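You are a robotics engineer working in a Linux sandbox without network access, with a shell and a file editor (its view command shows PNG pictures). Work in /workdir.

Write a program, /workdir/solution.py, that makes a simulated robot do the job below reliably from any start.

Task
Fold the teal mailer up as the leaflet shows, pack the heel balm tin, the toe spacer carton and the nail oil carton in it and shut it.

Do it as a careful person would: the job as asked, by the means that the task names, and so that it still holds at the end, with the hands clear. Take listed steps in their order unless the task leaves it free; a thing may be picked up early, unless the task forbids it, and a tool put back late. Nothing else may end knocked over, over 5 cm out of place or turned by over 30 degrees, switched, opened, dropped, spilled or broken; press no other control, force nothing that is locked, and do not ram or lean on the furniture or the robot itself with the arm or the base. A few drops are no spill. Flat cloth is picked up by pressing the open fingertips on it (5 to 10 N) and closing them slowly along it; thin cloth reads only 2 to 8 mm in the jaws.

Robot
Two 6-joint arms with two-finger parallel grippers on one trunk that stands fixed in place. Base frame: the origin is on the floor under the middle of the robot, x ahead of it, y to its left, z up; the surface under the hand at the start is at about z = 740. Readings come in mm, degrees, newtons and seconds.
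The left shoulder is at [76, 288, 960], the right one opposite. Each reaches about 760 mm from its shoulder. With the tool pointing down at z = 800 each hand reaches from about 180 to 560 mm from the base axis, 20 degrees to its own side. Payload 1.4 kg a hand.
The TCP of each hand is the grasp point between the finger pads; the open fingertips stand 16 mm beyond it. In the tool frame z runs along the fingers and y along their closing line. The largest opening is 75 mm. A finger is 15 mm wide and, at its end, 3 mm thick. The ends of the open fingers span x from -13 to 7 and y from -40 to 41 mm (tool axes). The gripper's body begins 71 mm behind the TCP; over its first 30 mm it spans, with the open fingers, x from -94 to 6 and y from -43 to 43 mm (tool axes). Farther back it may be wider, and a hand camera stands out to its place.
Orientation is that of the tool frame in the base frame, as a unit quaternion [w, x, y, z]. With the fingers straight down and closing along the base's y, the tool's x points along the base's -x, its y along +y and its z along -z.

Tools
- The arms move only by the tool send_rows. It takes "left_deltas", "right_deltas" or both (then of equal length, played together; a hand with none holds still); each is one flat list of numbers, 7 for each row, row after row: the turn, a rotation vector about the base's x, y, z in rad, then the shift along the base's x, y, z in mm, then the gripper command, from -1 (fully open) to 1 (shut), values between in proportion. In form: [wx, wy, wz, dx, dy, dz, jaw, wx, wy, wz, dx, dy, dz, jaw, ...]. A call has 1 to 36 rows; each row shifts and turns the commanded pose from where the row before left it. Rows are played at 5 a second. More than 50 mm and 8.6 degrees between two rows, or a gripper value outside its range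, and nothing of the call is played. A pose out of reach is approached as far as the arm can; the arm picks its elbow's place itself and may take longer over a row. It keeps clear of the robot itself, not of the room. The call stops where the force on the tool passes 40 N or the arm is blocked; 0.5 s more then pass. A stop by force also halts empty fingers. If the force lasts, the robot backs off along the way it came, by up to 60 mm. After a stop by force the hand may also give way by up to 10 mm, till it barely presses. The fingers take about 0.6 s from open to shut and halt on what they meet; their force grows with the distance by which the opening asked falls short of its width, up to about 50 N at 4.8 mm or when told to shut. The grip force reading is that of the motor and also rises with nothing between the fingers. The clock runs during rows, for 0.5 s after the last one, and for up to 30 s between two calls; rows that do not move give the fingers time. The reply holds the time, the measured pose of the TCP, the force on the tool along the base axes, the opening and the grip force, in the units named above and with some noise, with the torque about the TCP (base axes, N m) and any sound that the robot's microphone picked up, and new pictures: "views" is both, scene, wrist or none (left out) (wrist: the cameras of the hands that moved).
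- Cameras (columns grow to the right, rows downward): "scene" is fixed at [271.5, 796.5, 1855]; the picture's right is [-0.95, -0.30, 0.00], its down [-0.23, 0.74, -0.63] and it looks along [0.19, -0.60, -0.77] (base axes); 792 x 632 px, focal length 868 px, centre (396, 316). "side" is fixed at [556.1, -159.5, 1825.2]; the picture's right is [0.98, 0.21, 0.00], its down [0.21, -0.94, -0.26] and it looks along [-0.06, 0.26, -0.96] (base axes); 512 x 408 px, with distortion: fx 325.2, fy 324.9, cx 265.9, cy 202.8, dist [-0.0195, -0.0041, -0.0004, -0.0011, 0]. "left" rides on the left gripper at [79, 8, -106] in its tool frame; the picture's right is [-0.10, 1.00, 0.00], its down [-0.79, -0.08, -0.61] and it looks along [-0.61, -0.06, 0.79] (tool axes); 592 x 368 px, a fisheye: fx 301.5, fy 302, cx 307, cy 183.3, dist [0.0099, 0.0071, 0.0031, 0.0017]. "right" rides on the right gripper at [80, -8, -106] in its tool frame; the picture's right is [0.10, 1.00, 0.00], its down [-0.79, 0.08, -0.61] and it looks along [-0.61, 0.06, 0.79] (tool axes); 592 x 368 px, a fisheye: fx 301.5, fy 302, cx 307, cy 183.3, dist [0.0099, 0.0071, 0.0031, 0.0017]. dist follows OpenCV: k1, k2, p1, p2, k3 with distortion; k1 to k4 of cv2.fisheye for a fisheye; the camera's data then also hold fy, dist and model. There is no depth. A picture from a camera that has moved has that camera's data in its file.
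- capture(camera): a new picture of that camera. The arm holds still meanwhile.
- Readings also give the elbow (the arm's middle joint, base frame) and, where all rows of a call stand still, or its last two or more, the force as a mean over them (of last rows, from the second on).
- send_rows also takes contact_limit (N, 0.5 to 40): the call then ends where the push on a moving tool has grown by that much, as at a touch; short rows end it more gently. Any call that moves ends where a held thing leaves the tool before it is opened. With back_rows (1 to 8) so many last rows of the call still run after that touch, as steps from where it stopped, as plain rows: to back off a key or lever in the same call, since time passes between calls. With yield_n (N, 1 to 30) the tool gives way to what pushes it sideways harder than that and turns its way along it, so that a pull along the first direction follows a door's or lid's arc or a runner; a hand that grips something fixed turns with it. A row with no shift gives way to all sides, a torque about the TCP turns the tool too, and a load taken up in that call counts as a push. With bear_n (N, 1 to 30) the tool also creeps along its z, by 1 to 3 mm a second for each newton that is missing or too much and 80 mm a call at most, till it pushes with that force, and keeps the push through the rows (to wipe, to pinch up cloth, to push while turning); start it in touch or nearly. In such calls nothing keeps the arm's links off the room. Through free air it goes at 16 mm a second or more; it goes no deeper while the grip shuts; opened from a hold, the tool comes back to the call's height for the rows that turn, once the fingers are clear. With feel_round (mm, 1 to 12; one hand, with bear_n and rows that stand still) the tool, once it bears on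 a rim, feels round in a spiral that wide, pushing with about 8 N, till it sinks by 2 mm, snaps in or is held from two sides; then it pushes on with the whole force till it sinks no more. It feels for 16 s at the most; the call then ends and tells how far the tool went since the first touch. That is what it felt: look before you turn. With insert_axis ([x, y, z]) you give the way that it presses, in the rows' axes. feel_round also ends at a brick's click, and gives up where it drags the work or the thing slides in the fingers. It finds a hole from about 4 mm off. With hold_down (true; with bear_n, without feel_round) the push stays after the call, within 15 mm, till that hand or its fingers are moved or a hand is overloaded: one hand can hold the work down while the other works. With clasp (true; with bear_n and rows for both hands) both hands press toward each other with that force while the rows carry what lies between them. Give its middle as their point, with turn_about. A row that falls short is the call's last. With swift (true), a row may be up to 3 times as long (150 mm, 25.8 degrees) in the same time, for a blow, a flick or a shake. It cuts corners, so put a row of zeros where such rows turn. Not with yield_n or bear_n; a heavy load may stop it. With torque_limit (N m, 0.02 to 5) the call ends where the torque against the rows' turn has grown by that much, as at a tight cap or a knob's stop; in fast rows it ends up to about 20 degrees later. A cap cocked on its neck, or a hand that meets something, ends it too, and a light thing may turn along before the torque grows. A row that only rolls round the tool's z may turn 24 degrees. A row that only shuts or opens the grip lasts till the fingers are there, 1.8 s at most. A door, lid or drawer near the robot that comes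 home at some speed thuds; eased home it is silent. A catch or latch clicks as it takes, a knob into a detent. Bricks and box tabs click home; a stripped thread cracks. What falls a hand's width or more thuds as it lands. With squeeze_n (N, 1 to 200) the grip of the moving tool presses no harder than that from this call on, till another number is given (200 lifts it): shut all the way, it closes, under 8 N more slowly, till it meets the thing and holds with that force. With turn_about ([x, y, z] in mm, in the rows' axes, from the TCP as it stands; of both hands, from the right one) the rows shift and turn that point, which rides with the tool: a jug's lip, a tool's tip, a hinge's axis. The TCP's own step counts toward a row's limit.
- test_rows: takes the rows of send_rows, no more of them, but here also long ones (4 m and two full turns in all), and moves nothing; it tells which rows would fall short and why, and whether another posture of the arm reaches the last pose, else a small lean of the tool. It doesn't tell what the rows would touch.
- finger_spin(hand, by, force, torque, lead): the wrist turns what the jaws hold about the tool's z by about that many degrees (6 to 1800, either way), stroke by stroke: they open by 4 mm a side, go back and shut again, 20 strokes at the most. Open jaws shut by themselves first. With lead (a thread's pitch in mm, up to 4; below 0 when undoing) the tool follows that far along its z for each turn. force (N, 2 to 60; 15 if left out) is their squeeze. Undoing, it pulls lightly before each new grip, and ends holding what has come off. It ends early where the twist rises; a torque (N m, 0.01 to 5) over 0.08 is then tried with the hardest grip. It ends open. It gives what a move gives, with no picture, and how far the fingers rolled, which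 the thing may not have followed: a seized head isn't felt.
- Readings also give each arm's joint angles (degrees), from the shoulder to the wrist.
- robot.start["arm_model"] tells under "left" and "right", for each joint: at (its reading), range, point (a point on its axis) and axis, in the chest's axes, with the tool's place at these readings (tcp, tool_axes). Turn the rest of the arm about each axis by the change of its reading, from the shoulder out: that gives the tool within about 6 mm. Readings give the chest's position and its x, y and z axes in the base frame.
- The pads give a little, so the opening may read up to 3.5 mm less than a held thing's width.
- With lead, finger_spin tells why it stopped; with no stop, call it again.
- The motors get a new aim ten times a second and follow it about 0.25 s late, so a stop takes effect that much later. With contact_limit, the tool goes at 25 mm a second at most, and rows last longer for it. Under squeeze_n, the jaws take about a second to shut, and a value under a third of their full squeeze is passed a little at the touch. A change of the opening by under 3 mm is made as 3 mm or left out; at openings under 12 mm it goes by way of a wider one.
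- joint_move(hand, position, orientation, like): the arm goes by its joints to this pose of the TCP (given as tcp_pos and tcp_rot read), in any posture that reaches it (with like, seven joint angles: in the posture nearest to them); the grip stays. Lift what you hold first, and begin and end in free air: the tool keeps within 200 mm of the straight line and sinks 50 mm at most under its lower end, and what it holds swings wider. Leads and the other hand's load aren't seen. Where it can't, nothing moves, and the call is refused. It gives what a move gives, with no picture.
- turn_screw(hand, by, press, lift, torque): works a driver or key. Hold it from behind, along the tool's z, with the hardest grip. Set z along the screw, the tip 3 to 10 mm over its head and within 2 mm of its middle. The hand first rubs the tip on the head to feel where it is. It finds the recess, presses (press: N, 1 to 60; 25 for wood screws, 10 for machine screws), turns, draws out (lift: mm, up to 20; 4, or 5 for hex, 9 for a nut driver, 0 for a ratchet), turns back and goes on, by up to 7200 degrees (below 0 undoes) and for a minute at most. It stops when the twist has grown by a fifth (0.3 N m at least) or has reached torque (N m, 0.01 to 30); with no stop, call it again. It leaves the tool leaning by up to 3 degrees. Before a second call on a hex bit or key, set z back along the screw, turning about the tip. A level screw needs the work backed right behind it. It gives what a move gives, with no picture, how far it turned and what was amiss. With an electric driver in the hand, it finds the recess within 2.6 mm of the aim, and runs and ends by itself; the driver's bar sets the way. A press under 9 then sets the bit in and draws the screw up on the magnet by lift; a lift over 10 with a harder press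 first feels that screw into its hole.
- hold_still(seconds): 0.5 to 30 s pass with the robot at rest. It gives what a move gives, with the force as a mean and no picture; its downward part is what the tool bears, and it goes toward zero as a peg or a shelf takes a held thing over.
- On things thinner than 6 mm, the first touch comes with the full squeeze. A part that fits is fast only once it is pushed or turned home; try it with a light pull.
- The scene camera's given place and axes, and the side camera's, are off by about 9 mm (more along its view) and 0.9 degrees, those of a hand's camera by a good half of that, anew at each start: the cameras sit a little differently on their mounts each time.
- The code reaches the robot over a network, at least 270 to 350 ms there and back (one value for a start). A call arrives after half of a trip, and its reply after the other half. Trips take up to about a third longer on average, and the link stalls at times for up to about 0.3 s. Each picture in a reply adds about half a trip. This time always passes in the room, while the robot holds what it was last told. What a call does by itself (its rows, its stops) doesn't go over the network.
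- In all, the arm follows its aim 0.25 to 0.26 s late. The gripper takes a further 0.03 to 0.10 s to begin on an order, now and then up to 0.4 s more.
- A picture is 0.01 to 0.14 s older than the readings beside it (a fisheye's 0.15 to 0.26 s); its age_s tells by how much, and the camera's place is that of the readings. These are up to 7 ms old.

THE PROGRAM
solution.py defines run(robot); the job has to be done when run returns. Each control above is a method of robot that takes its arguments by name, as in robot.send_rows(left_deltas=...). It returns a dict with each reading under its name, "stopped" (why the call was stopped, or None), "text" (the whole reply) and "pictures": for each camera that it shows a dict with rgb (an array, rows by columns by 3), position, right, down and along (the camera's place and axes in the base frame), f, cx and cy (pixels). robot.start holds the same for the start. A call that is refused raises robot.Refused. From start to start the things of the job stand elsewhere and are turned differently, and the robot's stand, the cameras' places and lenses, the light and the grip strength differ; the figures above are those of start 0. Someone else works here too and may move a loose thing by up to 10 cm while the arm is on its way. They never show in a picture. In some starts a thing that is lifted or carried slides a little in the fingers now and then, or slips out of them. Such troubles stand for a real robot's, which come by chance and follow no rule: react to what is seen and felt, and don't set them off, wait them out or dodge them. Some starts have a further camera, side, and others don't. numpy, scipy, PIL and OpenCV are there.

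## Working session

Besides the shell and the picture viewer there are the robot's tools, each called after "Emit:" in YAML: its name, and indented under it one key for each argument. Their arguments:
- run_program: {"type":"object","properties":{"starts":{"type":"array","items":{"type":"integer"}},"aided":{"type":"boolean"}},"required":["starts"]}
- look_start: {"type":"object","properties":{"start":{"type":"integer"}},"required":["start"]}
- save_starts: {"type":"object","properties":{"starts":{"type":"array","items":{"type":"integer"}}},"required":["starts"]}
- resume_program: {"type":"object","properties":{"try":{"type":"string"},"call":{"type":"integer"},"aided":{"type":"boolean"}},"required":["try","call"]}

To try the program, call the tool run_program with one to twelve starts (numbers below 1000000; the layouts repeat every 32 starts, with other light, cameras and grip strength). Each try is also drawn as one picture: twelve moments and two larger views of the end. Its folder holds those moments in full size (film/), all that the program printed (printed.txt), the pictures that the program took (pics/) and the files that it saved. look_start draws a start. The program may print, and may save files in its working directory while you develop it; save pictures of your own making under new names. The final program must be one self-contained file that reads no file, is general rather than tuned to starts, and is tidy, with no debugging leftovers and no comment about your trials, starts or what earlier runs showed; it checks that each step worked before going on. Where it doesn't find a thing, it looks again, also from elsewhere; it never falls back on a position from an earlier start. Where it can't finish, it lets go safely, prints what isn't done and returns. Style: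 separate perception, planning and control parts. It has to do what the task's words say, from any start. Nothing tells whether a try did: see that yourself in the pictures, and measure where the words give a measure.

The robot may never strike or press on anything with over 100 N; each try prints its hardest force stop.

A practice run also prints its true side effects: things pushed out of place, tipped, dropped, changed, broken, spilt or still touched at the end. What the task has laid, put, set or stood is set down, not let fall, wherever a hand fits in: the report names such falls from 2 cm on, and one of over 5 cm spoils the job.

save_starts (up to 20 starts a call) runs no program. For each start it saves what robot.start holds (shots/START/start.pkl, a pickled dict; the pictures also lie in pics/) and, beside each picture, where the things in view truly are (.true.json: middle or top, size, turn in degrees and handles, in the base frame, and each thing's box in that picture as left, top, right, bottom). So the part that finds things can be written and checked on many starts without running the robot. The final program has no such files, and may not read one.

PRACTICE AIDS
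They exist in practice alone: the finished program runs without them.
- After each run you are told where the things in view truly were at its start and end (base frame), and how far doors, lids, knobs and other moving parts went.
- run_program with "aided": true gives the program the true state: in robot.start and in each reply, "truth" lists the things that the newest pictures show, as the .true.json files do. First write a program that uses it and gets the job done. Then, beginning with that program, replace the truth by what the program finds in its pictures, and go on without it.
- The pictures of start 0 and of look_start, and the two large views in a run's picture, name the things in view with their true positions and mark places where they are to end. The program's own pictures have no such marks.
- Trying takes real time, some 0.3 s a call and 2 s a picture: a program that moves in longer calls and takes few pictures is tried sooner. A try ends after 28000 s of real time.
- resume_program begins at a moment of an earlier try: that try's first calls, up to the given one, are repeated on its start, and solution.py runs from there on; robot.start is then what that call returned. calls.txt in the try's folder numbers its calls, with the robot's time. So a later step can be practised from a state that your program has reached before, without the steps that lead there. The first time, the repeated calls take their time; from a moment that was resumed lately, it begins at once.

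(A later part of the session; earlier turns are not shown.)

```bash
cd /workdir && cat src/55_moves.py
```

```text
# ======================================================================
# Planning: the moves
# ======================================================================

NO_FORCE = np.zeros(3)


def rest_after(angle):
    """Where a crease comes to rest after it was folded this far."""
    return max(0.56 * (angle - 7.), 0.)


def posture(lean_u, lean_v, camera):
    """Tool axes: the hand leans over the mailer by these angles, its camera toward an azimuth."""
    return rotation(vec(-lean_v, lean_u, 0.)) @ rz(camera + 180.) @ DOWN


def tip_corner(R, direction):
    """The point of the shut fingertips that leads in this direction."""
    d = direction @ R
    return vec(.5 + 6.5 * np.tanh(8. * d[0]), 3. * np.tanh(8. * d[1]), 16.)


class Fork:
    """The two fingers astride a panel's free edge, closing across its crease.

    The outer finger is the one beyond the edge.  `camera` (1 or -1) is the side
    of the hand's camera and `lean` the hand's lean along the crease, away from it.
    """

    def __init__(self, name, camera, lean, along):
        panel = PANELS[INDEX[name]]
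        self.azimuth, self.camera, self.lean = panel.inward, camera, lean
        self.inward = heading(panel.inward)
        self.crease = panel.crease + along * panel.axis + CARD / 2 * Z
        self.length = ((panel.crease - panel.corners) @ self.inward).max()

    def axes(self, tilt):
        """The hand leans outward, over the free edge, by tilt."""
        return (rz(self.azimuth) @ ry(-tilt) @ rx(-self.camera * self.lean)
                @ rz(180. + 90. * self.camera) @ DOWN)

    def outer(self, opening):
        return vec(.5 - 6.5 * np.tanh(self.lean / 5.), -self.camera * opening / 2, 16.)

    def inner(self, opening):
        return self.outer(-opening)

    def ray(self, angle):
        return sin(angle) * Z - cos(angle) * self.inward

    def on_panel(self, angle, radius):
        return self.crease + radius * self.ray(angle)


@tunable(lean=(-35, 35), along=(-75, 75))
def pry_up(m, hand, name, camera, lean, along, tilt):
    """Lifts a flat panel: one finger pins the crease, the other pinches the edge and rises."""
    fork = Fork(name, camera, lean, along)
    foot = fork.on_panel(0., -7.) + CARD / 2 * Z
    m.reach(hand, Way(foot + 35 * Z, fork.axes(3.), fork.inner(OPEN), OPEN, touch=(name,)))
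    m.look(hand)
    m.move(hand, Way(foot + 6 * Z, step=10.), Way(foot, step=2.), Way(force=-16 * Z), still=1)
    m.move(hand, Way(force=2 * fork.inward - 16 * Z, shut=True), still=5, squeeze=10.)
    m.check_grip(hand, fork.length - 8., OPEN - 2.)
    m.move(hand, Way(R=fork.axes(-10.), turn=2., folds={name: 12.}),
           Way(R=fork.axes(-tilt), turn=3., folds={name: tilt}))
    rest = rest_after(tilt + 2.)
    m.move(hand, Way(R=fork.axes(-rest), turn=5., folds={name: rest}), Way(force=-5 * Z, shut=False, rows=2),
           Way(foot + 5 * Z, force=NO_FORCE), Way(foot + 35 * Z))


def take_hold(m, hand, name, fork, tilt, deepest=46.):
    """Clamps a raised panel between the fingers; gives the grip's distance from the crease."""
    def layout():
        angle = m.box[name]
        slant = min(tilt, 90. - angle)
        return angle, slant, min(deepest, fork.length * sin(angle) / cos(slant))

    def outer_at(angle):
        return fork.on_panel(angle, fork.length) - depth * fork.ray(90. - slant) - CARD / 2 * fork.inward

    def spanned(angle):
        return CARD + min(depth * np.tan(np.radians(90. - slant - angle)), fork.length * cos(angle))

    start, slant, depth = layout()
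    wide = min(spanned(start) + 26., OPEN)
    m.reach(hand, Way(outer_at(start) - 12 * fork.inward + (depth + 15.) * fork.ray(90. - slant),
                      fork.axes(slant), fork.outer(wide), wide, touch=(name,)))
    m.look(hand)
    start, slant, depth = layout()
    wide = min(spanned(start) + 26., OPEN)
    beside = outer_at(start) - 12 * fork.inward
    narrow = spanned(start) + 3.
    m.move(hand, Way(beside + (depth + 10.) * fork.ray(90. - slant), fork.axes(slant), fork.outer(wide), wide),
           Way(beside, step=10.), Way(outer_at(start), step=6.),
           Way(point=fork.outer(narrow), opening=narrow, rows=3), Way(shut=True, force=-2 * Z),
           still=3, squeeze=HARDEST_GRIP)
    m.move(hand, *(Way(outer_at(a), point=fork.outer(spanned(a)), opening=spanned(a), folds={name: a},
                       force=-4 * Z, step=8.) for a in np.linspace(start, 90. - slant, 4)), still=1)
    m.check_grip(hand, 0.3, 9.)
    return fork.length - depth


def clamped(name, fork, radius, angle, **more):
    """The waypoint at which the clamped panel stands at this angle."""
    return Way(fork.on_panel(angle, radius), fork.axes(90. - angle), fork.outer(0.),
               folds={name: angle}, **more)


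def swing_to(m, name, fork, radius, angle, **more):
    count = int(abs(angle - m.box[name]) / 15.) + 1
    return [clamped(name, fork, radius, a, **more) for a in np.linspace(m.box[name], angle, count + 1)[1:]]


def let_go(m, hand, name, fork, radius, tilt, rest):
    angle = max(rest, 90. - tilt)
    m.move(hand, *swing_to(m, name, fork, radius, angle, force=-2 * Z))
    wide = min(24. + fork.length * sin(angle - rest), OPEN)
    spot = fork.on_panel(angle, radius) + 10 * fork.ray(angle + 90.)
    m.move(hand, Way(spot + 8 * Z, point=fork.inner(wide), opening=wide, shut=False, force=NO_FORCE,
                     rows=4, folds={name: rest}),
           Way(spot + (fork.length - radius + 20.) * fork.ray(angle), step=15.))


@tunable(lean=(-45, 45), along=(-70, 70), tilt=(5, 35))
def hold(m, hand, camera, lean, along, tilt, route):
    """Takes the mailer by its front wall, slides it along a route of places and keeps hold of it."""
    fork = Fork('front', camera, lean, along)
    rest = max(m.box['front'], rest_after(86.))
    radius = take_hold(m, hand, 'front', fork, tilt, 46. if m.box['front'] < 60. else 36.)
    angle = max(86., rest)
    m.move(hand, *swing_to(m, 'front', fork, radius, angle, force=-4 * Z),
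           *(clamped('front', fork, radius, angle, force=-3 * Z, place=place, step=18., turn=5.)
             for place in route), Way(force=-6 * Z))
    m.grips[hand] = 'front', fork, radius, tilt, rest


def release(m, hand):
    let_go(m, hand, *m.grips.pop(hand))


@tunable(**hold.limits)
def carry(m, hand, **how):
    hold(m, hand, **how)
    release(m, hand)


@tunable(lean=(-30, 30), along=(-50, 50), tilt=(20, 45))
def set_front_wall(m, hand, camera, lean, along, tilt, angle):
    """Folds the front wall so far over that it springs back to upright."""
    fork = Fork('front', camera, lean, along)
    radius = take_hold(m, hand, 'front', fork, tilt, 34.)
    m.move(hand, *swing_to(m, 'front', fork, radius, angle, force=-5 * Z), still=2)
    let_go(m, hand, 'front', fork, radius, tilt, rest_after(angle))


def press_down(m, hand, u, v, R, force, height=CARD):
    """Pins the mailer to the table with the shut fingertips."""
    spot = vec(u, v, height)
    m.reach(hand, Way(spot + 15 * Z - 25 * R[:, 2], R, tip_corner(R, -Z), 0.))
    m.look(hand)
    m.move(hand, Way(spot + 6 * Z, step=12.), Way(spot, step=3.), Way(force=-force * Z))


def lift_off(m, hand, distance=40.):
    at, R = m.here(hand)
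    m.move(hand, Way(force=NO_FORCE), Way(at + 10 * Z, step=10.), Way(at + 10 * Z - distance * R[:, 2]))


def fingertip_on(m, name, u, v, folds, R, force, **more):
    """The waypoint at which the shut fingertips have pushed a panel to these angles."""
    spot, normal = m.box.folded(folds).on_panel(name, u, v)
    return Way(spot - CARD / 2 * normal, R, tip_corner(R, normal), force=force * normal, folds=folds, **more)


@tunable(u=(-15, 30), v=(25, 65), lean_u=(-45, 0), lean_v=(-30, 30), camera=(40, 140))
def pin_for_lid(m, u, v, lean_u, lean_v, camera):
    """The right hand pins the base where the lid won't meet it."""
    press_down(m, 'right', u, v, posture(lean_u, lean_v, camera), 22.)
    m.imagine({'back': 103., 'lid': 3.})


@tunable(lean=(-25, 45), azimuth=(180, 200))
def lift_lid(m, lean, azimuth, push=8., angle=55.):
    """The outer finger's pad bears on the far edge of a wing and takes it up by friction."""
    fork = Fork('back', -1, lean, 0.)
    fork.azimuth = azimuth
    inward, edge, wide, tilt = heading(azimuth), vec(230., 110., 0.), 45., 8.
    m.reach('left', Way(edge - 14 * inward + 30 * Z, fork.axes(tilt), fork.outer(wide), wide, touch=('left wing',)))
    m.look('left')

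    def lifted(wall, push, lift):
        folds = {'back': wall, 'lid': min(.7 * wall, 4. * lift)}
        spot, normal = m.box.folded(folds).on_panel('left wing', *edge[:2])
        toward = unit(vec(HALF_DEPTH, 65., 0.) - spot)
        return Way(spot, fork.axes(tilt - .5 * (wall + folds['lid'])), force=push * toward + lift * normal,
                   folds=folds, step=12.)

    m.move('left', Way(edge - 14 * inward + 8 * Z, step=10.), Way(edge - 14 * inward + Z, force=-4 * Z, step=2.),
           Way(edge + Z, force=4 * inward - 3 * Z, rows=4), Way(force=push * inward - 2 * Z, rows=2))
    m.move('left', *(lifted(wall, push, 1.8) for wall in (3., 9., 18., 30., 42., angle)),
           lifted(.7 * angle, push, .8), lifted(rest_after(angle - 15.), 0., 0.))
    at, R = m.here('left')
    m.move('left', Way(at - 15 * inward - 40 * R[:, 2]))


def behind_lid(m, lean, along, wall, u, moment):
    """The waypoint at which the left fingertips, behind the lid at u, hold the back wall at this angle."""
    R = Fork('back', -1, lean, 0.).axes(np.clip(132. - wall, 10., 52.))
    folds = {'back': wall, 'lid': moment / 30. * (u - 124.7) / (u - HALF_DEPTH)}
    return fingertip_on(m, 'lid', u, along, folds, R, moment / (u - HALF_DEPTH), step=18.)


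def get_behind_lid(m, lean, along, u):
    first = behind_lid(m, lean, along, m.box['back'], u, 0.)
    m.reach('left', Way(first.at + 55 * X - 18 * Z, first.R, first.point, 0., touch=('tuck', 'lid', 'back')))
    m.look('left')
    m.move('left', Way(behind_lid(m, lean, along, m.box['back'], u, 0.).at - 22 * Z))


def leave_lid(m, lean, along, rest):
    last = behind_lid(m, lean, along, rest, 255. if rest < 65. else 170., 0.)
    m.move('left', last, Way(last.at + 45 * X - 5 * Z))


@tunable(lean=(-25, 25), along=(10, 60))
def raise_back_wall(m, lean, along):
    """With the base pinned, sweeps the lid over as far as the pinning hand allows."""
    get_behind_lid(m, lean, along, 280.)
    path = [(m.box['back'] + 15., 278.), (56., 270.), (72., 240.), (85., 205.), (95., 180.), (104., 165.)]
    m.move('left', *(behind_lid(m, lean, along, wall, u, 330.) for wall, u in path))
    m.move('left', behind_lid(m, lean, along, 90., 190., 200.), behind_lid(m, lean, along, 70., 230., 100.))
    leave_lid(m, lean, along, rest_after(92.))


@tunable(lean=(-25, 25), along=(15, 65), stop_lean_u=(-60, -35), stop_lean_v=(-25, 25), stop_camera=(40, 140))
def set_back_wall(m, lean, along, stop_lean_u, stop_lean_v, stop_camera, angle):
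    """Folds the back wall so far over that it springs back to upright; the right hand stops the mailer."""
    R = posture(stop_lean_u, stop_lean_v, stop_camera)

    def stop():
        return m.box.on_panel('front', -HALF_DEPTH - 22., along)[0] - CARD / 2 * X

    m.reach('right', Way(stop() - 20 * X + 20 * Z, R, tip_corner(R, X), 0., touch=('front',)))
    m.look('right')
    m.move('right', Way(stop() - 10 * X), Way(stop(), step=5.), Way(force=X))
    get_behind_lid(m, lean, along, 255.)
    path = [(m.box['back'] + 9., 245., 60.), (72., 185., 120.), (82., 152., 180.), (95., 140., 250.),
            (115., 136., 330.), (137., 130., 380.)]
    m.move('left', *(behind_lid(m, lean, along, *row) for row in path))
    m.move('right', Way(stop() - 60 * X + 15 * Z, force=NO_FORCE))
    m.park('right')
    m.move('left', behind_lid(m, lean, along, angle, 126., 500.))
    m.push_home('left', m.box.on_panel('back', 126., along)[1], 12.)
    m.move('left', *(behind_lid(m, lean, along, wall, 135., moment) for wall, moment in ((135., 250.), (105., 100.))))
    leave_lid(m, lean, along, rest_after(angle - 12.))


SWEEP_LIMITS = dict(first_u=(-50, 50), first_v=(-20, 60), first_camera=(60, 300),
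                    last_u=(-55, 50), last_v=(-40, 60), last_camera=(60, 300))


def sweep(m, side, name, spot, moment, angle, first, last, giving=None):
    """Folds a flap about an upright crease with the shut fingertips, from one posture to another."""
    hand, start = FLANK[side], m.box[name]
    radius = abs(spot[1] - PANELS[INDEX[name]].crease[1])
    parent = PANELS[INDEX[name]].parent
    upright = m.box[parent]

    def pushing(a, share=1.):
        u, v, camera = first + np.clip(a / angle, 0., 1.) * (last - first)
        folds = {name: a, parent: min(upright + share * (giving or 0.) * cos(a), 92.)}
        return fingertip_on(m, name, *spot, folds, posture(u, side * v, side * camera),
                            share * moment / radius, step=12.)

    clear = pushing(start - 22., 0.)
    m.reach(hand, Way(clear.at - 45 * clear.R[:, 2], clear.R, clear.point, 0., touch=(name,)))
    m.look(hand)
    start, upright = m.box[name], m.box[parent]
    m.move(hand, Way(pushing(start - 22., 0.).at, step=15.), pushing(start, 0.),
           *(pushing(a) for a in np.linspace(start, angle, 9)[1:]), still=1)
    rest = rest_after(angle)
    clear = pushing(rest - 20., 0.)
    m.move(hand, pushing(angle - 25., .6), pushing(angle - 50., .3), pushing(rest, 0.), Way(clear.at, clear.R, clear.point),
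           Way(clear.at - 45 * clear.R[:, 2]))


@tunable(**SWEEP_LIMITS)
def fold_ear(m, side, wall, angle, first_u, first_v, first_camera, last_u, last_v, last_camera):
    spot = (-95. if wall == 'front' else 95.), side * 144.
    sweep(m, side, f'{FLANK[side]} {wall} ear', spot, 100., angle, vec(first_u, first_v, first_camera),
          vec(last_u, last_v, last_camera), giving=0. if wall == 'front' else 10.)


def tip_up(m, hand, side, angle):
    """The holding hand rolls the mailer about the crease of its far side."""
    at, R = m.here(hand)
    pivot, turn = -side * HALF_WIDTH * Y, rx(side * angle)
    m.move(hand, Way(pivot + turn @ (at - pivot), turn @ R, force=-6 * Z * (angle < 0.), turn=3.))


@tunable(lean=(-45, 0), along=(-30, 30), first_lean=(-45, 10))
def roll_side_wall(m, side, lean, along, first_lean):
    """Raises a side wall, rolls it over the ears and pinches it until its tabs are in their slots."""
    hand = FLANK[side]
    outer, top, inner = (f'{hand} {part}' for part in ('outer', 'top', 'inner'))

    def fork(share):
        return Fork(outer, -side, first_lean + share * (lean - first_lean), 0.)

    def pushing(wall, roll, radius, tilt, opening, force):
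        folds = {outer: wall, top: roll / 2, inner: roll / 2}
        spot, normal = m.box.folded(folds).on_panel(inner, along, side * (173.1 + radius))
        f = fork(min((wall + roll) / 150., 1.))
        return Way(spot - CARD / 2 * normal, f.axes(tilt), f.inner(opening + 6. * (roll < 90.)), opening,
                   force=force * normal, folds=folds, step=14.)

    m.look(hand)
    under = vec(along, side * 212., 12.)
    first = pushing(0., 0., 40., 52., 0., 0.)
    m.reach(hand, Way(under + vec(0., side * 50., 35.), first.R, first.point, 0., touch=(outer, top, inner)))
    tip_up(m, OTHER[hand], side, 11.)
    m.move(hand, Way(under + side * 35 * Y, folds={outer: 20.}), Way(under))
    m.move(hand, pushing(28., 5., 42., 52., 0., 1.5))
    tip_up(m, OTHER[hand], side, -11.)
    m.move(hand, pushing(45., 8., 42., 52., 0., 1.7), pushing(65., 8., 38., 48., 0., 1.8), pushing(88., 10., 42., 35., 0., 2.))
    m.move(hand, pushing(92., 45., 47., 25., 60., 4.), pushing(92., 70., 47., 18., 70., 4.), pushing(91., 95., 47., 12., 64., 4.))

    def pinching(roll, tilt):
        way = pushing(90., roll, 47., tilt, 0., 0.)
        way.opening = (HALF_WIDTH + CARD / 2 - side * way.at[1]) / cos(tilt) + 2.
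        way.point, way.force = fork(1.).inner(way.opening), 4. * cos(roll - 90.) * -Z - Z
        return way

    m.move(hand, pinching(115., 10.), pinching(135., 6.), pinching(155., 3.), pinching(170., 0.))
    m.move(hand, Way(vec(along, side * 99.8, 18.), point=fork(1.).inner(0.), opening=9., shut=True, force=-4 * Z,
                     folds={top: 90., inner: 90.}), still=4, squeeze=HARDEST_GRIP)
    m.move(hand, Way(opening=26., shut=False, force=NO_FORCE, rows=3))
    at, R = m.here(hand)
    m.move(hand, Way(at - 75 * R[:, 2]))
```

```bash
cd /workdir && cat src/60_control.py dev/harness.py dev/t1.py dev/off.py mk.sh last.sh
```

```text
# ======================================================================
# Control: the real arms
# ======================================================================

JOINT_STIFFNESS = vec(1.25, 1.25, 1.5, .35, .23, .2)     # N m per degree
JOINT_FRICTION = vec(.3, .65, .45, .3, .4, .4)           # degrees of lag
FLEX = 0.25                                              # mm per N that the readings don't show
HARDEST_GRIP = 200.


class Hands(Mover):
    """Moves the soft arms along waypoints, making up for friction, load and offsets."""

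    def __init__(self, robot, sight):
        super().__init__(None, {}, [])
        self.robot, self.sight, self.reading = robot, sight, robot.start
        self.commanded, self.aim, self.lag, self.trim = {}, {}, {}, {}
        for hand in SIDE:
            self.start_afresh(hand)

    def read_pose(self, hand):
        return (vec(*self.reading[hand + '_tcp_pos']), from_quaternion(self.reading[hand + '_tcp_rot']))

    def read_joints(self, hand):
        return inverse(hand, *self.read_pose(hand))[0]

    def start_afresh(self, hand):
        """Takes the measured pose for the commanded one."""
        self.commanded[hand] = self.read_pose(hand)
        self.aim[hand] = self.read_joints(hand)
        self.lag[hand], self.trim[hand] = np.zeros(6), np.zeros(6)
        self.stance[hand] = free_way(hand, self.aim[hand] + self.sight.offsets[hand],
                                     self.reading[hand + '_width'])

    def restate(self):
        """Brings the stances in line with what is now known of the joints' offsets."""
        for hand, way in self.stance.items():
            *_, p, way.R = forward(hand, self.aim[hand] + self.sight.offsets[hand])
            way.at = p + way.R @ way.point

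    def rows_to(self, hand, q, jaw, push=0.):
        """Rows that take the arm to the true joint angles q."""
        aim = q - self.sight.offsets[hand]
        self.lag[hand] = np.clip(self.lag[hand] + 3. * (aim - self.aim[hand]),
                                 -JOINT_FRICTION, JOINT_FRICTION)
        self.aim[hand] = aim
        asked = np.clip(aim + self.lag[hand] + self.trim[hand] + push, JOINT_LOW + .3, JOINT_HIGH - .3)
        *_, p, R = forward(hand, asked)
        shift, swing = p - self.commanded[hand][0], turn_of(R @ self.commanded[hand][1].T)
        self.commanded[hand] = p, R
        count = int(max(np.linalg.norm(shift) / 48., np.linalg.norm(swing) / 8.4)) + 1
        return [[*np.radians(swing / count), *(shift / count), jaw]] * count

    def send(self, hand, rows, **options):
        for first in range(0, len(rows), 36):
            deltas = [float(x) for row in rows[first:first + 36] for x in row]
            self.reading = self.robot.send_rows(**{hand + '_deltas': deltas}, views='none', **options)
            short = 'out of reach' in self.reading['text']
            if self.reading['stopped'] or short:
                self.start_afresh(hand)
                raise Trouble(f"the {hand} arm was stopped: {self.reading['stopped'] or 'out of reach'}")

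    def move(self, hand, *ways, still=0, squeeze=None):
        rows, jaw = [], self.jaw(hand)
        for way in ways:
            track, _ = self.advance(hand, way)
            postures, _ = inverse(hand, track.p, track.R)
            for q, point, force, opening in zip(postures, track.point, track.force, track.opening):
                jaw = self.jaw(hand, opening)
                rows += self.rows_to(hand, q, jaw, lever_arms(hand, q, point) @ force / JOINT_STIFFNESS)
        self.send(hand, rows + [[0.] * 6 + [jaw]] * still, **({'squeeze_n': squeeze} if squeeze else {}))

    def jaw(self, hand, opening=None):
        way = self.stance[hand]
        opening = way.opening if opening is None else opening
        return 1. if way.shut else float(np.clip(1. - 2. * opening / OPEN, -1., 1.))

    def travel(self, hand, goal):
        """Goes through free air to a full waypoint."""
        q_to, _ = inverse(hand, goal.tcp(), goal.R)
        route = free_route(self, hand, self.aim[hand] + self.sight.offsets[hand], q_to,
                           max(goal.opening, self.stance[hand].opening))
        self.stance[hand] = goal
        rows = []
        for a, b in zip(route, route[1:]):
            fine = a + np.linspace(0., 1., 9)[:, None] * (b - a)
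            *_, p, R = forward(hand, fine)
            count = max(8. * np.linalg.norm(np.diff(p, axis=0), axis=1).max() / 42.,
                        8. * max(np.linalg.norm(turn_of(m)) for m in R[1:] @ transposed(R[:-1])) / 7.6)
            for share in np.arange(1., int(count) + 2.) / (int(count) + 1.):
                rows += self.rows_to(hand, a + share * (b - a), self.jaw(hand))
        still = [[0.] * 6 + [self.jaw(hand)]]
        self.send(hand, rows + 2 * still)
        if np.abs(self.aim[hand] - self.read_joints(hand)).max() > 1.5:
            self.send(hand, 3 * still)
        error = np.clip(self.aim[hand] - self.read_joints(hand), -1.5, 1.5)
        self.trim[hand] += error - np.clip(error, -.3, .3)

    def reach(self, hand, way):
        self.travel(hand, way.following(free_way(hand, PARK, self.stance[hand].opening), self.box.place))

    def park(self, hand):
        self.travel(hand, free_way(hand, PARK, self.stance[hand].opening))

    def shortfall(self, hand):
        """From where the hand's tool point truly is to where it is to be."""
        way = self.stance[hand]
        *_, p, R = forward(hand, self.read_joints(hand) + self.sight.offsets[hand])
        return way.at - (p + R @ way.point - FLEX * way.force)

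    def push_home(self, hand, direction, most=14.):
        """Pushes harder until the tool point has got as far as it is to go in this direction."""
        turn, _ = frame_of(self.box.place)
        for _ in range(4):
            missing = self.shortfall(hand) @ turn @ direction
            force = self.stance[hand].force @ turn
            if missing < 1. or force @ direction >= most:
                break
            self.move(hand, Way(force=force + direction * min(0.25 * missing, 3.)), still=1)

    def check_grip(self, hand, low, high):
        width = self.reading[hand + '_width']
        if not low <= width <= high:
            raise Trouble(f'the {hand} fingers stand {width:.0f} mm apart, not {low:.0f} to {high:.0f}')

    def imagine(self, folds):
        pass

    def look(self, *hands):
        self.sight.update(self, hands)
        self.restate()


# ---- dev harness (appended to src) ----
import pickle, os, time, traceback, copy
np.set_printoptions(precision=1,suppress=True,linewidth=200)
TRUTH_NAME={'front':'front wall','back':'back wall','lid':'lid','tuck':'tuck'}
for _f in ('left','right'):
    TRUTH_NAME.update({f'{_f} front ear':f'{_f} front ear',f'{_f} back ear':f'{_f} back ear',f'{_f} outer':f'{_f} outer wall',f'{_f} top':f'{_f} wall top',f'{_f} inner':f'{_f} inner wall',f'{_f} wing':f'{_f} lid wing'})
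SHORT={n:''.join(w[0] for w in n.split()).upper() if ' ' in n else n[:2] for n in INDEX}
def truth_of(things):
    T={}
    for t in things: T.setdefault(t['name'],t)
    ang={n:T['teal mailer '+k]['now'] for n,k in TRUTH_NAME.items() if 'teal mailer '+k in T and 'now' in T['teal mailer '+k]}
    for k in T:
        if k.startswith('teal mailer tuck'): ang['tuck']=T[k]['now']
    place=None
    if 'teal mailer' in T:
        m=T['teal mailer']; A=[(0,0)];B=[m['centre'][:2]]
        for k,uv in (('front wall',(-61.5,0)),('back wall',(61.5,0)),('left outer wall',(0,103)),('right outer wall',(0,-103))):
            if 'teal mailer '+k in T: A.append(uv);B.append(T['teal mailer '+k]['pivot'][:2])
        A=np.array(A,float);B=np.array(B,float); yaw=m['yaw']+90.
        if len(A)>=4:
            a=A-A.mean(0);b=B-B.mean(0); y2=np.degrees(np.arctan2((a[:,0]*b[:,1]-a[:,1]*b[:,0]).sum(),(a*b).sum()))
            yaw=yaw+np.clip(wrap(y2-yaw),-.5,.5)
        c=B.mean(0)-rz(yaw)[:2,:2]@A.mean(0); place=vec(*c,wrap(yaw))
    return place,ang,T
def fmt(ang,all=False): return ' '.join(f'{SHORT[n]}={a:.0f}' for n,a in ang.items() if all or abs(a)>1.5)
class Recorder:
    def __init__(s,robot,first): s.robot=robot; s.start=robot.start; s.calls=first; s.log=[]; s.Refused=robot.Refused; s.truth=[]
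    def __getattr__(s,name):
        f=getattr(s.robot,name)
        def g(*a,**k):
            r=f(*a,**k); s.calls+=1
            s.log.append((s.calls,name,k,{x:y for x,y in r.items() if x!='pictures'},list(r.get('pictures',{}))))
            if r.get('pictures'): s.truth=list(r.get('truth',[]))+s.truth
            return r
        return g
class TruthSight:
    def __init__(s): s.offsets={'left':vec(.3,-1.1,1.9,-2.5,.5,2.5),'right':vec(.9,1.5,-2,1.6,2.6,-3.7)}
    def update(s,m,hands):
        m.robot.truth=[]
        for c in ('scene',)+tuple(hands): m.robot.capture(camera=c)
        place,ang,T=truth_of(m.robot.truth)
        if place is None: return
        print(f'   [{m.robot.calls}] look: place',place,'was',m.box.place,fmt(ang),'tilt',T['teal mailer'].get('tilt'))
        m.box.place=place
        for n,a in ang.items(): m.box[n]=a
class DevHands(Hands):
    verbose=True; snap=(); marks=None
    def save(s):
        s.marks[s.robot.calls]=pickle.dumps({k:v for k,v in s.__dict__.items() if k not in('robot','marks','verbose','snap')})
    def note(s,hand,tag):
        T,o=frame_of(s.box.place)
        if s.verbose: print(f'{s.robot.calls} {tag} {hand[0]} at',s.here(hand)[0],'short',s.shortfall(hand)@T,'F',vec(*s.reading[hand+'_force'])@T,'w',s.reading[hand+'_width'])
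    def move(s,hand,*ways,**k):
        try: super().move(hand,*ways,**k)
        finally: s.note(hand,'move')
        if s.snap: s.peek(*s.snap)
        s.save()
    def peek(s,*cams):
        s.robot.truth=[]
        for c in cams: s.robot.capture(camera=c)
        place,ang,T=truth_of(s.robot.truth)
        print(f'     [{s.robot.calls}] true',place,fmt(ang),'tilt',T.get('teal mailer',{}).get('tilt'))
    def travel(s,hand,goal):
        try: super().travel(hand,goal)
        finally: s.note(hand,'travel')
        s.save()
    def look(s,*a,**k):
        super().look(*a,**k); s.save()
def dev_run(robot,script,resume=None,sight=None):
    rec=Recorder(robot,resume[1] if resume else 0)
    m=DevHands(rec,sight() if sight else TruthSight()); m.marks={}
    if resume:
        d=[x for x in os.listdir('/workdir/runs') if x.startswith(resume[0])][0]
        marks=pickle.load(open(f'/workdir/runs/{d}/marks.pkl','rb'))
        m.marks={k:v for k,v in marks.items() if k<=resume[1]}
        m.__dict__.update(Unp(marks[max(m.marks)]).load()); m.reading=robot.start
    try: script(m)
    except Exception: print(traceback.format_exc()[-700:])
    finally:
        pickle.dump(m.marks,open('marks.pkl','wb')); pickle.dump(rec.log,open('log.pkl','wb')); print('calls',rec.calls,'time',m.reading['time_s'])
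import io
class Pk(pickle.Pickler):
    def reducer_override(s,o):
        if not isinstance(o,type) and type(o).__name__ in globals() and globals()[type(o).__name__] is type(o): return (list,(),None,iter([]),None) if False else (dict,([('__cls__',type(o).__name__),('d',o.__dict__)],))
        return NotImplemented
def _dumps(o):
    b=io.BytesIO(); Pk(b).dump(o); return b.getvalue()
def _revive(o):
    if isinstance(o,dict):
        if '__cls__' in o:
            x=object.__new__(globals()[o['__cls__']]); x.__dict__.update(_revive(o['d'])); return x
        return {k:_revive(v) for k,v in o.items()}
    if isinstance(o,list): return [_revive(v) for v in o]
    return o
class Unp:
    def __init__(s,b): s.b=b
    def load(s): return _revive(pickle.loads(s.b))
DevHands.save=lambda s:s.marks.__setitem__(s.robot.calls,_dumps({k:v for k,v in s.__dict__.items() if k not in('robot','marks','verbose','snap','reading')}))
def do(m,move,seeds,enough=12.,trials=200,**fixed):
    t=time.time(); seeds=[{**s,**fixed} for s in (seeds if isinstance(seeds,list) else [seeds])]
    c,least=tune(m,move,seeds,enough,trials)
    print(f'== {move.__name__} from call {m.robot.calls} room {least:.0f} ({time.time()-t:.1f}s)',{k:round(v) for k,v in c.items() if isinstance(v,(float,int,np.floating))})
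    move(m,**c)
def script(m):
    m.verbose=False
    for hold in (0,5,20,0):
        fork=Fork('front',1,4,30)
        radius=take_hold(m,'left','front',fork,25,34.)
        m.move('left',*swing_to(m,'front',fork,radius,125.,force=-5*Z))
        if hold: m.robot.hold_still(seconds=hold)
        m.peek('scene')
        let_go(m,'left','front',fork,radius,25,rest_after(125.))
        print('hold',hold); m.look('left')
def run(robot): dev_run(robot,script,('017',34))
"""offline helpers"""
import glob,sys,time,pickle,json
for f in sorted(glob.glob('/workdir/src/[0-8]*.py')): exec(compile(open(f).read(),f,'exec'))
np.set_printoptions(precision=1,suppress=True,linewidth=200)
sys.path.insert(0,'/workdir/dev')
from lay import EDGE,layout
COLS=['Lik','Lbox','Ltab','Lblk','Ltrunk','Rik','Rbox','Rtab','Rblk','Rtrunk','arms']
def board(n):
    t=layout(n)['toe spacer carton']; return Block((*t['centre'][:2],t['yaw']+90),(120,65),26)
def world(place,folds={},blocks=()):
    return Mover(Mailer(place).folded(folds),{h:free_way(h,PARK,75.) for h in SIDE},list(blocks))
def start_place(n):
    m=layout(n)['teal mailer']; return (*m['centre'][:2],m['yaw']+90)
def why(w,move,c,k=3):
    r=Rehearsal(w); move(r,**c); M=r.margins(); o=np.argsort(M.min(0))[:k]
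    return ' '.join(f'{COLS[i]}={M[:,i].min():.0f}@{M[:,i].argmin()}/{len(M)}' for i in o)
def show(c): return 'dict('+', '.join(f'{k}={round(v) if isinstance(v,(float,np.floating)) else v!r}' for k,v in c.items() if k not in('route',))+')'
def search(w,move,fixed,n=60,trials=250,enough=20,seed=0,keep=None):
    rng=np.random.default_rng(seed); seeds=[]
    for i in range(n):
        c={k:rng.uniform(*v) for k,v in move.limits.items()}
        c.update({k:(v[rng.integers(len(v))] if isinstance(v,tuple) else v) for k,v in fixed.items()}); seeds.append(c)
    return tune(w,move,seeds,enough,trials)
def draw(box,hands,az,el,size=(300,270),k=.62,ctr=(0,0,80),label=''):
    f=rz(az)@ry(el)@X; r=rz(az)@-Y; d=np.cross(f,r); im=np.full((size[1],size[0],3),255,np.uint8)
    pr=lambda P:np.round((np.c_[(P-ctr)@r,(P-ctr)@d]*k+np.array(size)/2)*8).astype(np.int32)
    it=[]; Rs,ps=panel_frames(box.angles); T,o=frame_of(box.place)
    for i,pn in enumerate(PANELS):
        P=pn.corners@Rs[i].T+ps[i]; it.append(((P@f).mean()+(1000 if P[:,2].max()<3 else 0),pr(P),(200,200,90)))
    bp=lambda x,y,z:[(a,b,c) for a in x for b in y for c in z]
    lv=((16,-6,3),(0,-20,7),(-20,-48,14),(-30,-62,18),(-45,-94,24),(-62,-94,24))
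    for (p,R,w),col in zip(hands,((90,90,230),(240,110,110))):
        parts=[bp((x0,7),(s*w/2,s*(w/2+t0)),(z0,))+bp((x1,7),(s*w/2,s*(w/2+t1)),(z1,)) for s in (1,-1) for (z0,x0,t0),(z1,x1,t1) in zip(lv,lv[1:])]
        parts+=[bp((-94,6),(-43,43),(-62,-85)),[(-44+33*np.cos(a),33*np.sin(a),z) for a in np.arange(8)*np.pi/4 for z in (-85,-200)],bp((-15,),(-6,6),(-128,-140))+bp((75,),(-6,6),(-108,-120)),bp((70,95),(-18,18),(-98,-124))]
        for P in parts:
            P=(np.array(P,float)@R.T+p-o)@T; it.append(((P@f).mean(),cv2.convexHull(pr(P))[:,0],col))
    for _,poly,col in sorted(it,key=lambda t:-t[0]):
        ov=im.copy(); cv2.fillPoly(ov,[poly],col,cv2.LINE_AA,3); im=cv2.addWeighted(im,.4,ov,.6,0); cv2.polylines(im,[poly],True,(40,40,40),1,cv2.LINE_AA,3)
    cv2.putText(im,label,(2,12),0,.42,(0,0,0),1); return im
def film(w,move,c,idx=None,views=((-90,0),(0,89)),out='/workdir/v/f.png',n=6):
    r=Rehearsal(w); move(r,**c); M=r.margins()
    pl,an=(np.concatenate([s[k] for s in r.samples]) for k in('places','angles')); H={h:[np.concatenate(x) for x in zip(*(s[h] for s in r.samples))] for h in SIDE}
    idx=idx or np.linspace(0,len(pl)-1,n).astype(int)
    cv2.imwrite(out,np.vstack([np.hstack([draw(Mailer(pl[i],an[i]),[(H[h][0][i],H[h][1][i],H[h][2][i]) for h in SIDE],*v,label=f'{i} {COLS[M[i].argmin()]} {M[i].min():.0f}') for i in idx]) for v in views]))
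def go(w,move,fixed,seeds=None,**k):
    if seeds: c,l=tune(w,move,[{**x,**fixed} for x in seeds],k.get('enough',16),k.get('trials',150))
    else: c,l=search(w,move,fixed,**{**dict(n=30,trials=120,enough=16),**k})
    print(move.__name__,show(c),round(l),why(w,move,c)); go.c=c
    r=Rehearsal(w); move(r,**c); return r
def route(a,b,bulge=0,n=6):
    a,b=vec(*a),vec(*b); return [a+(b-a)*s+vec(0,bulge*np.sin(np.pi*s),0) for s in np.arange(1,n+1)/n]
cd /workdir; cat src/[0-8]*.py dev/harness.py dev/$1.py > solution.py
cd /workdir; D=$(ls -d runs/* | tail -1); echo $D; cat $D/printed.txt
```

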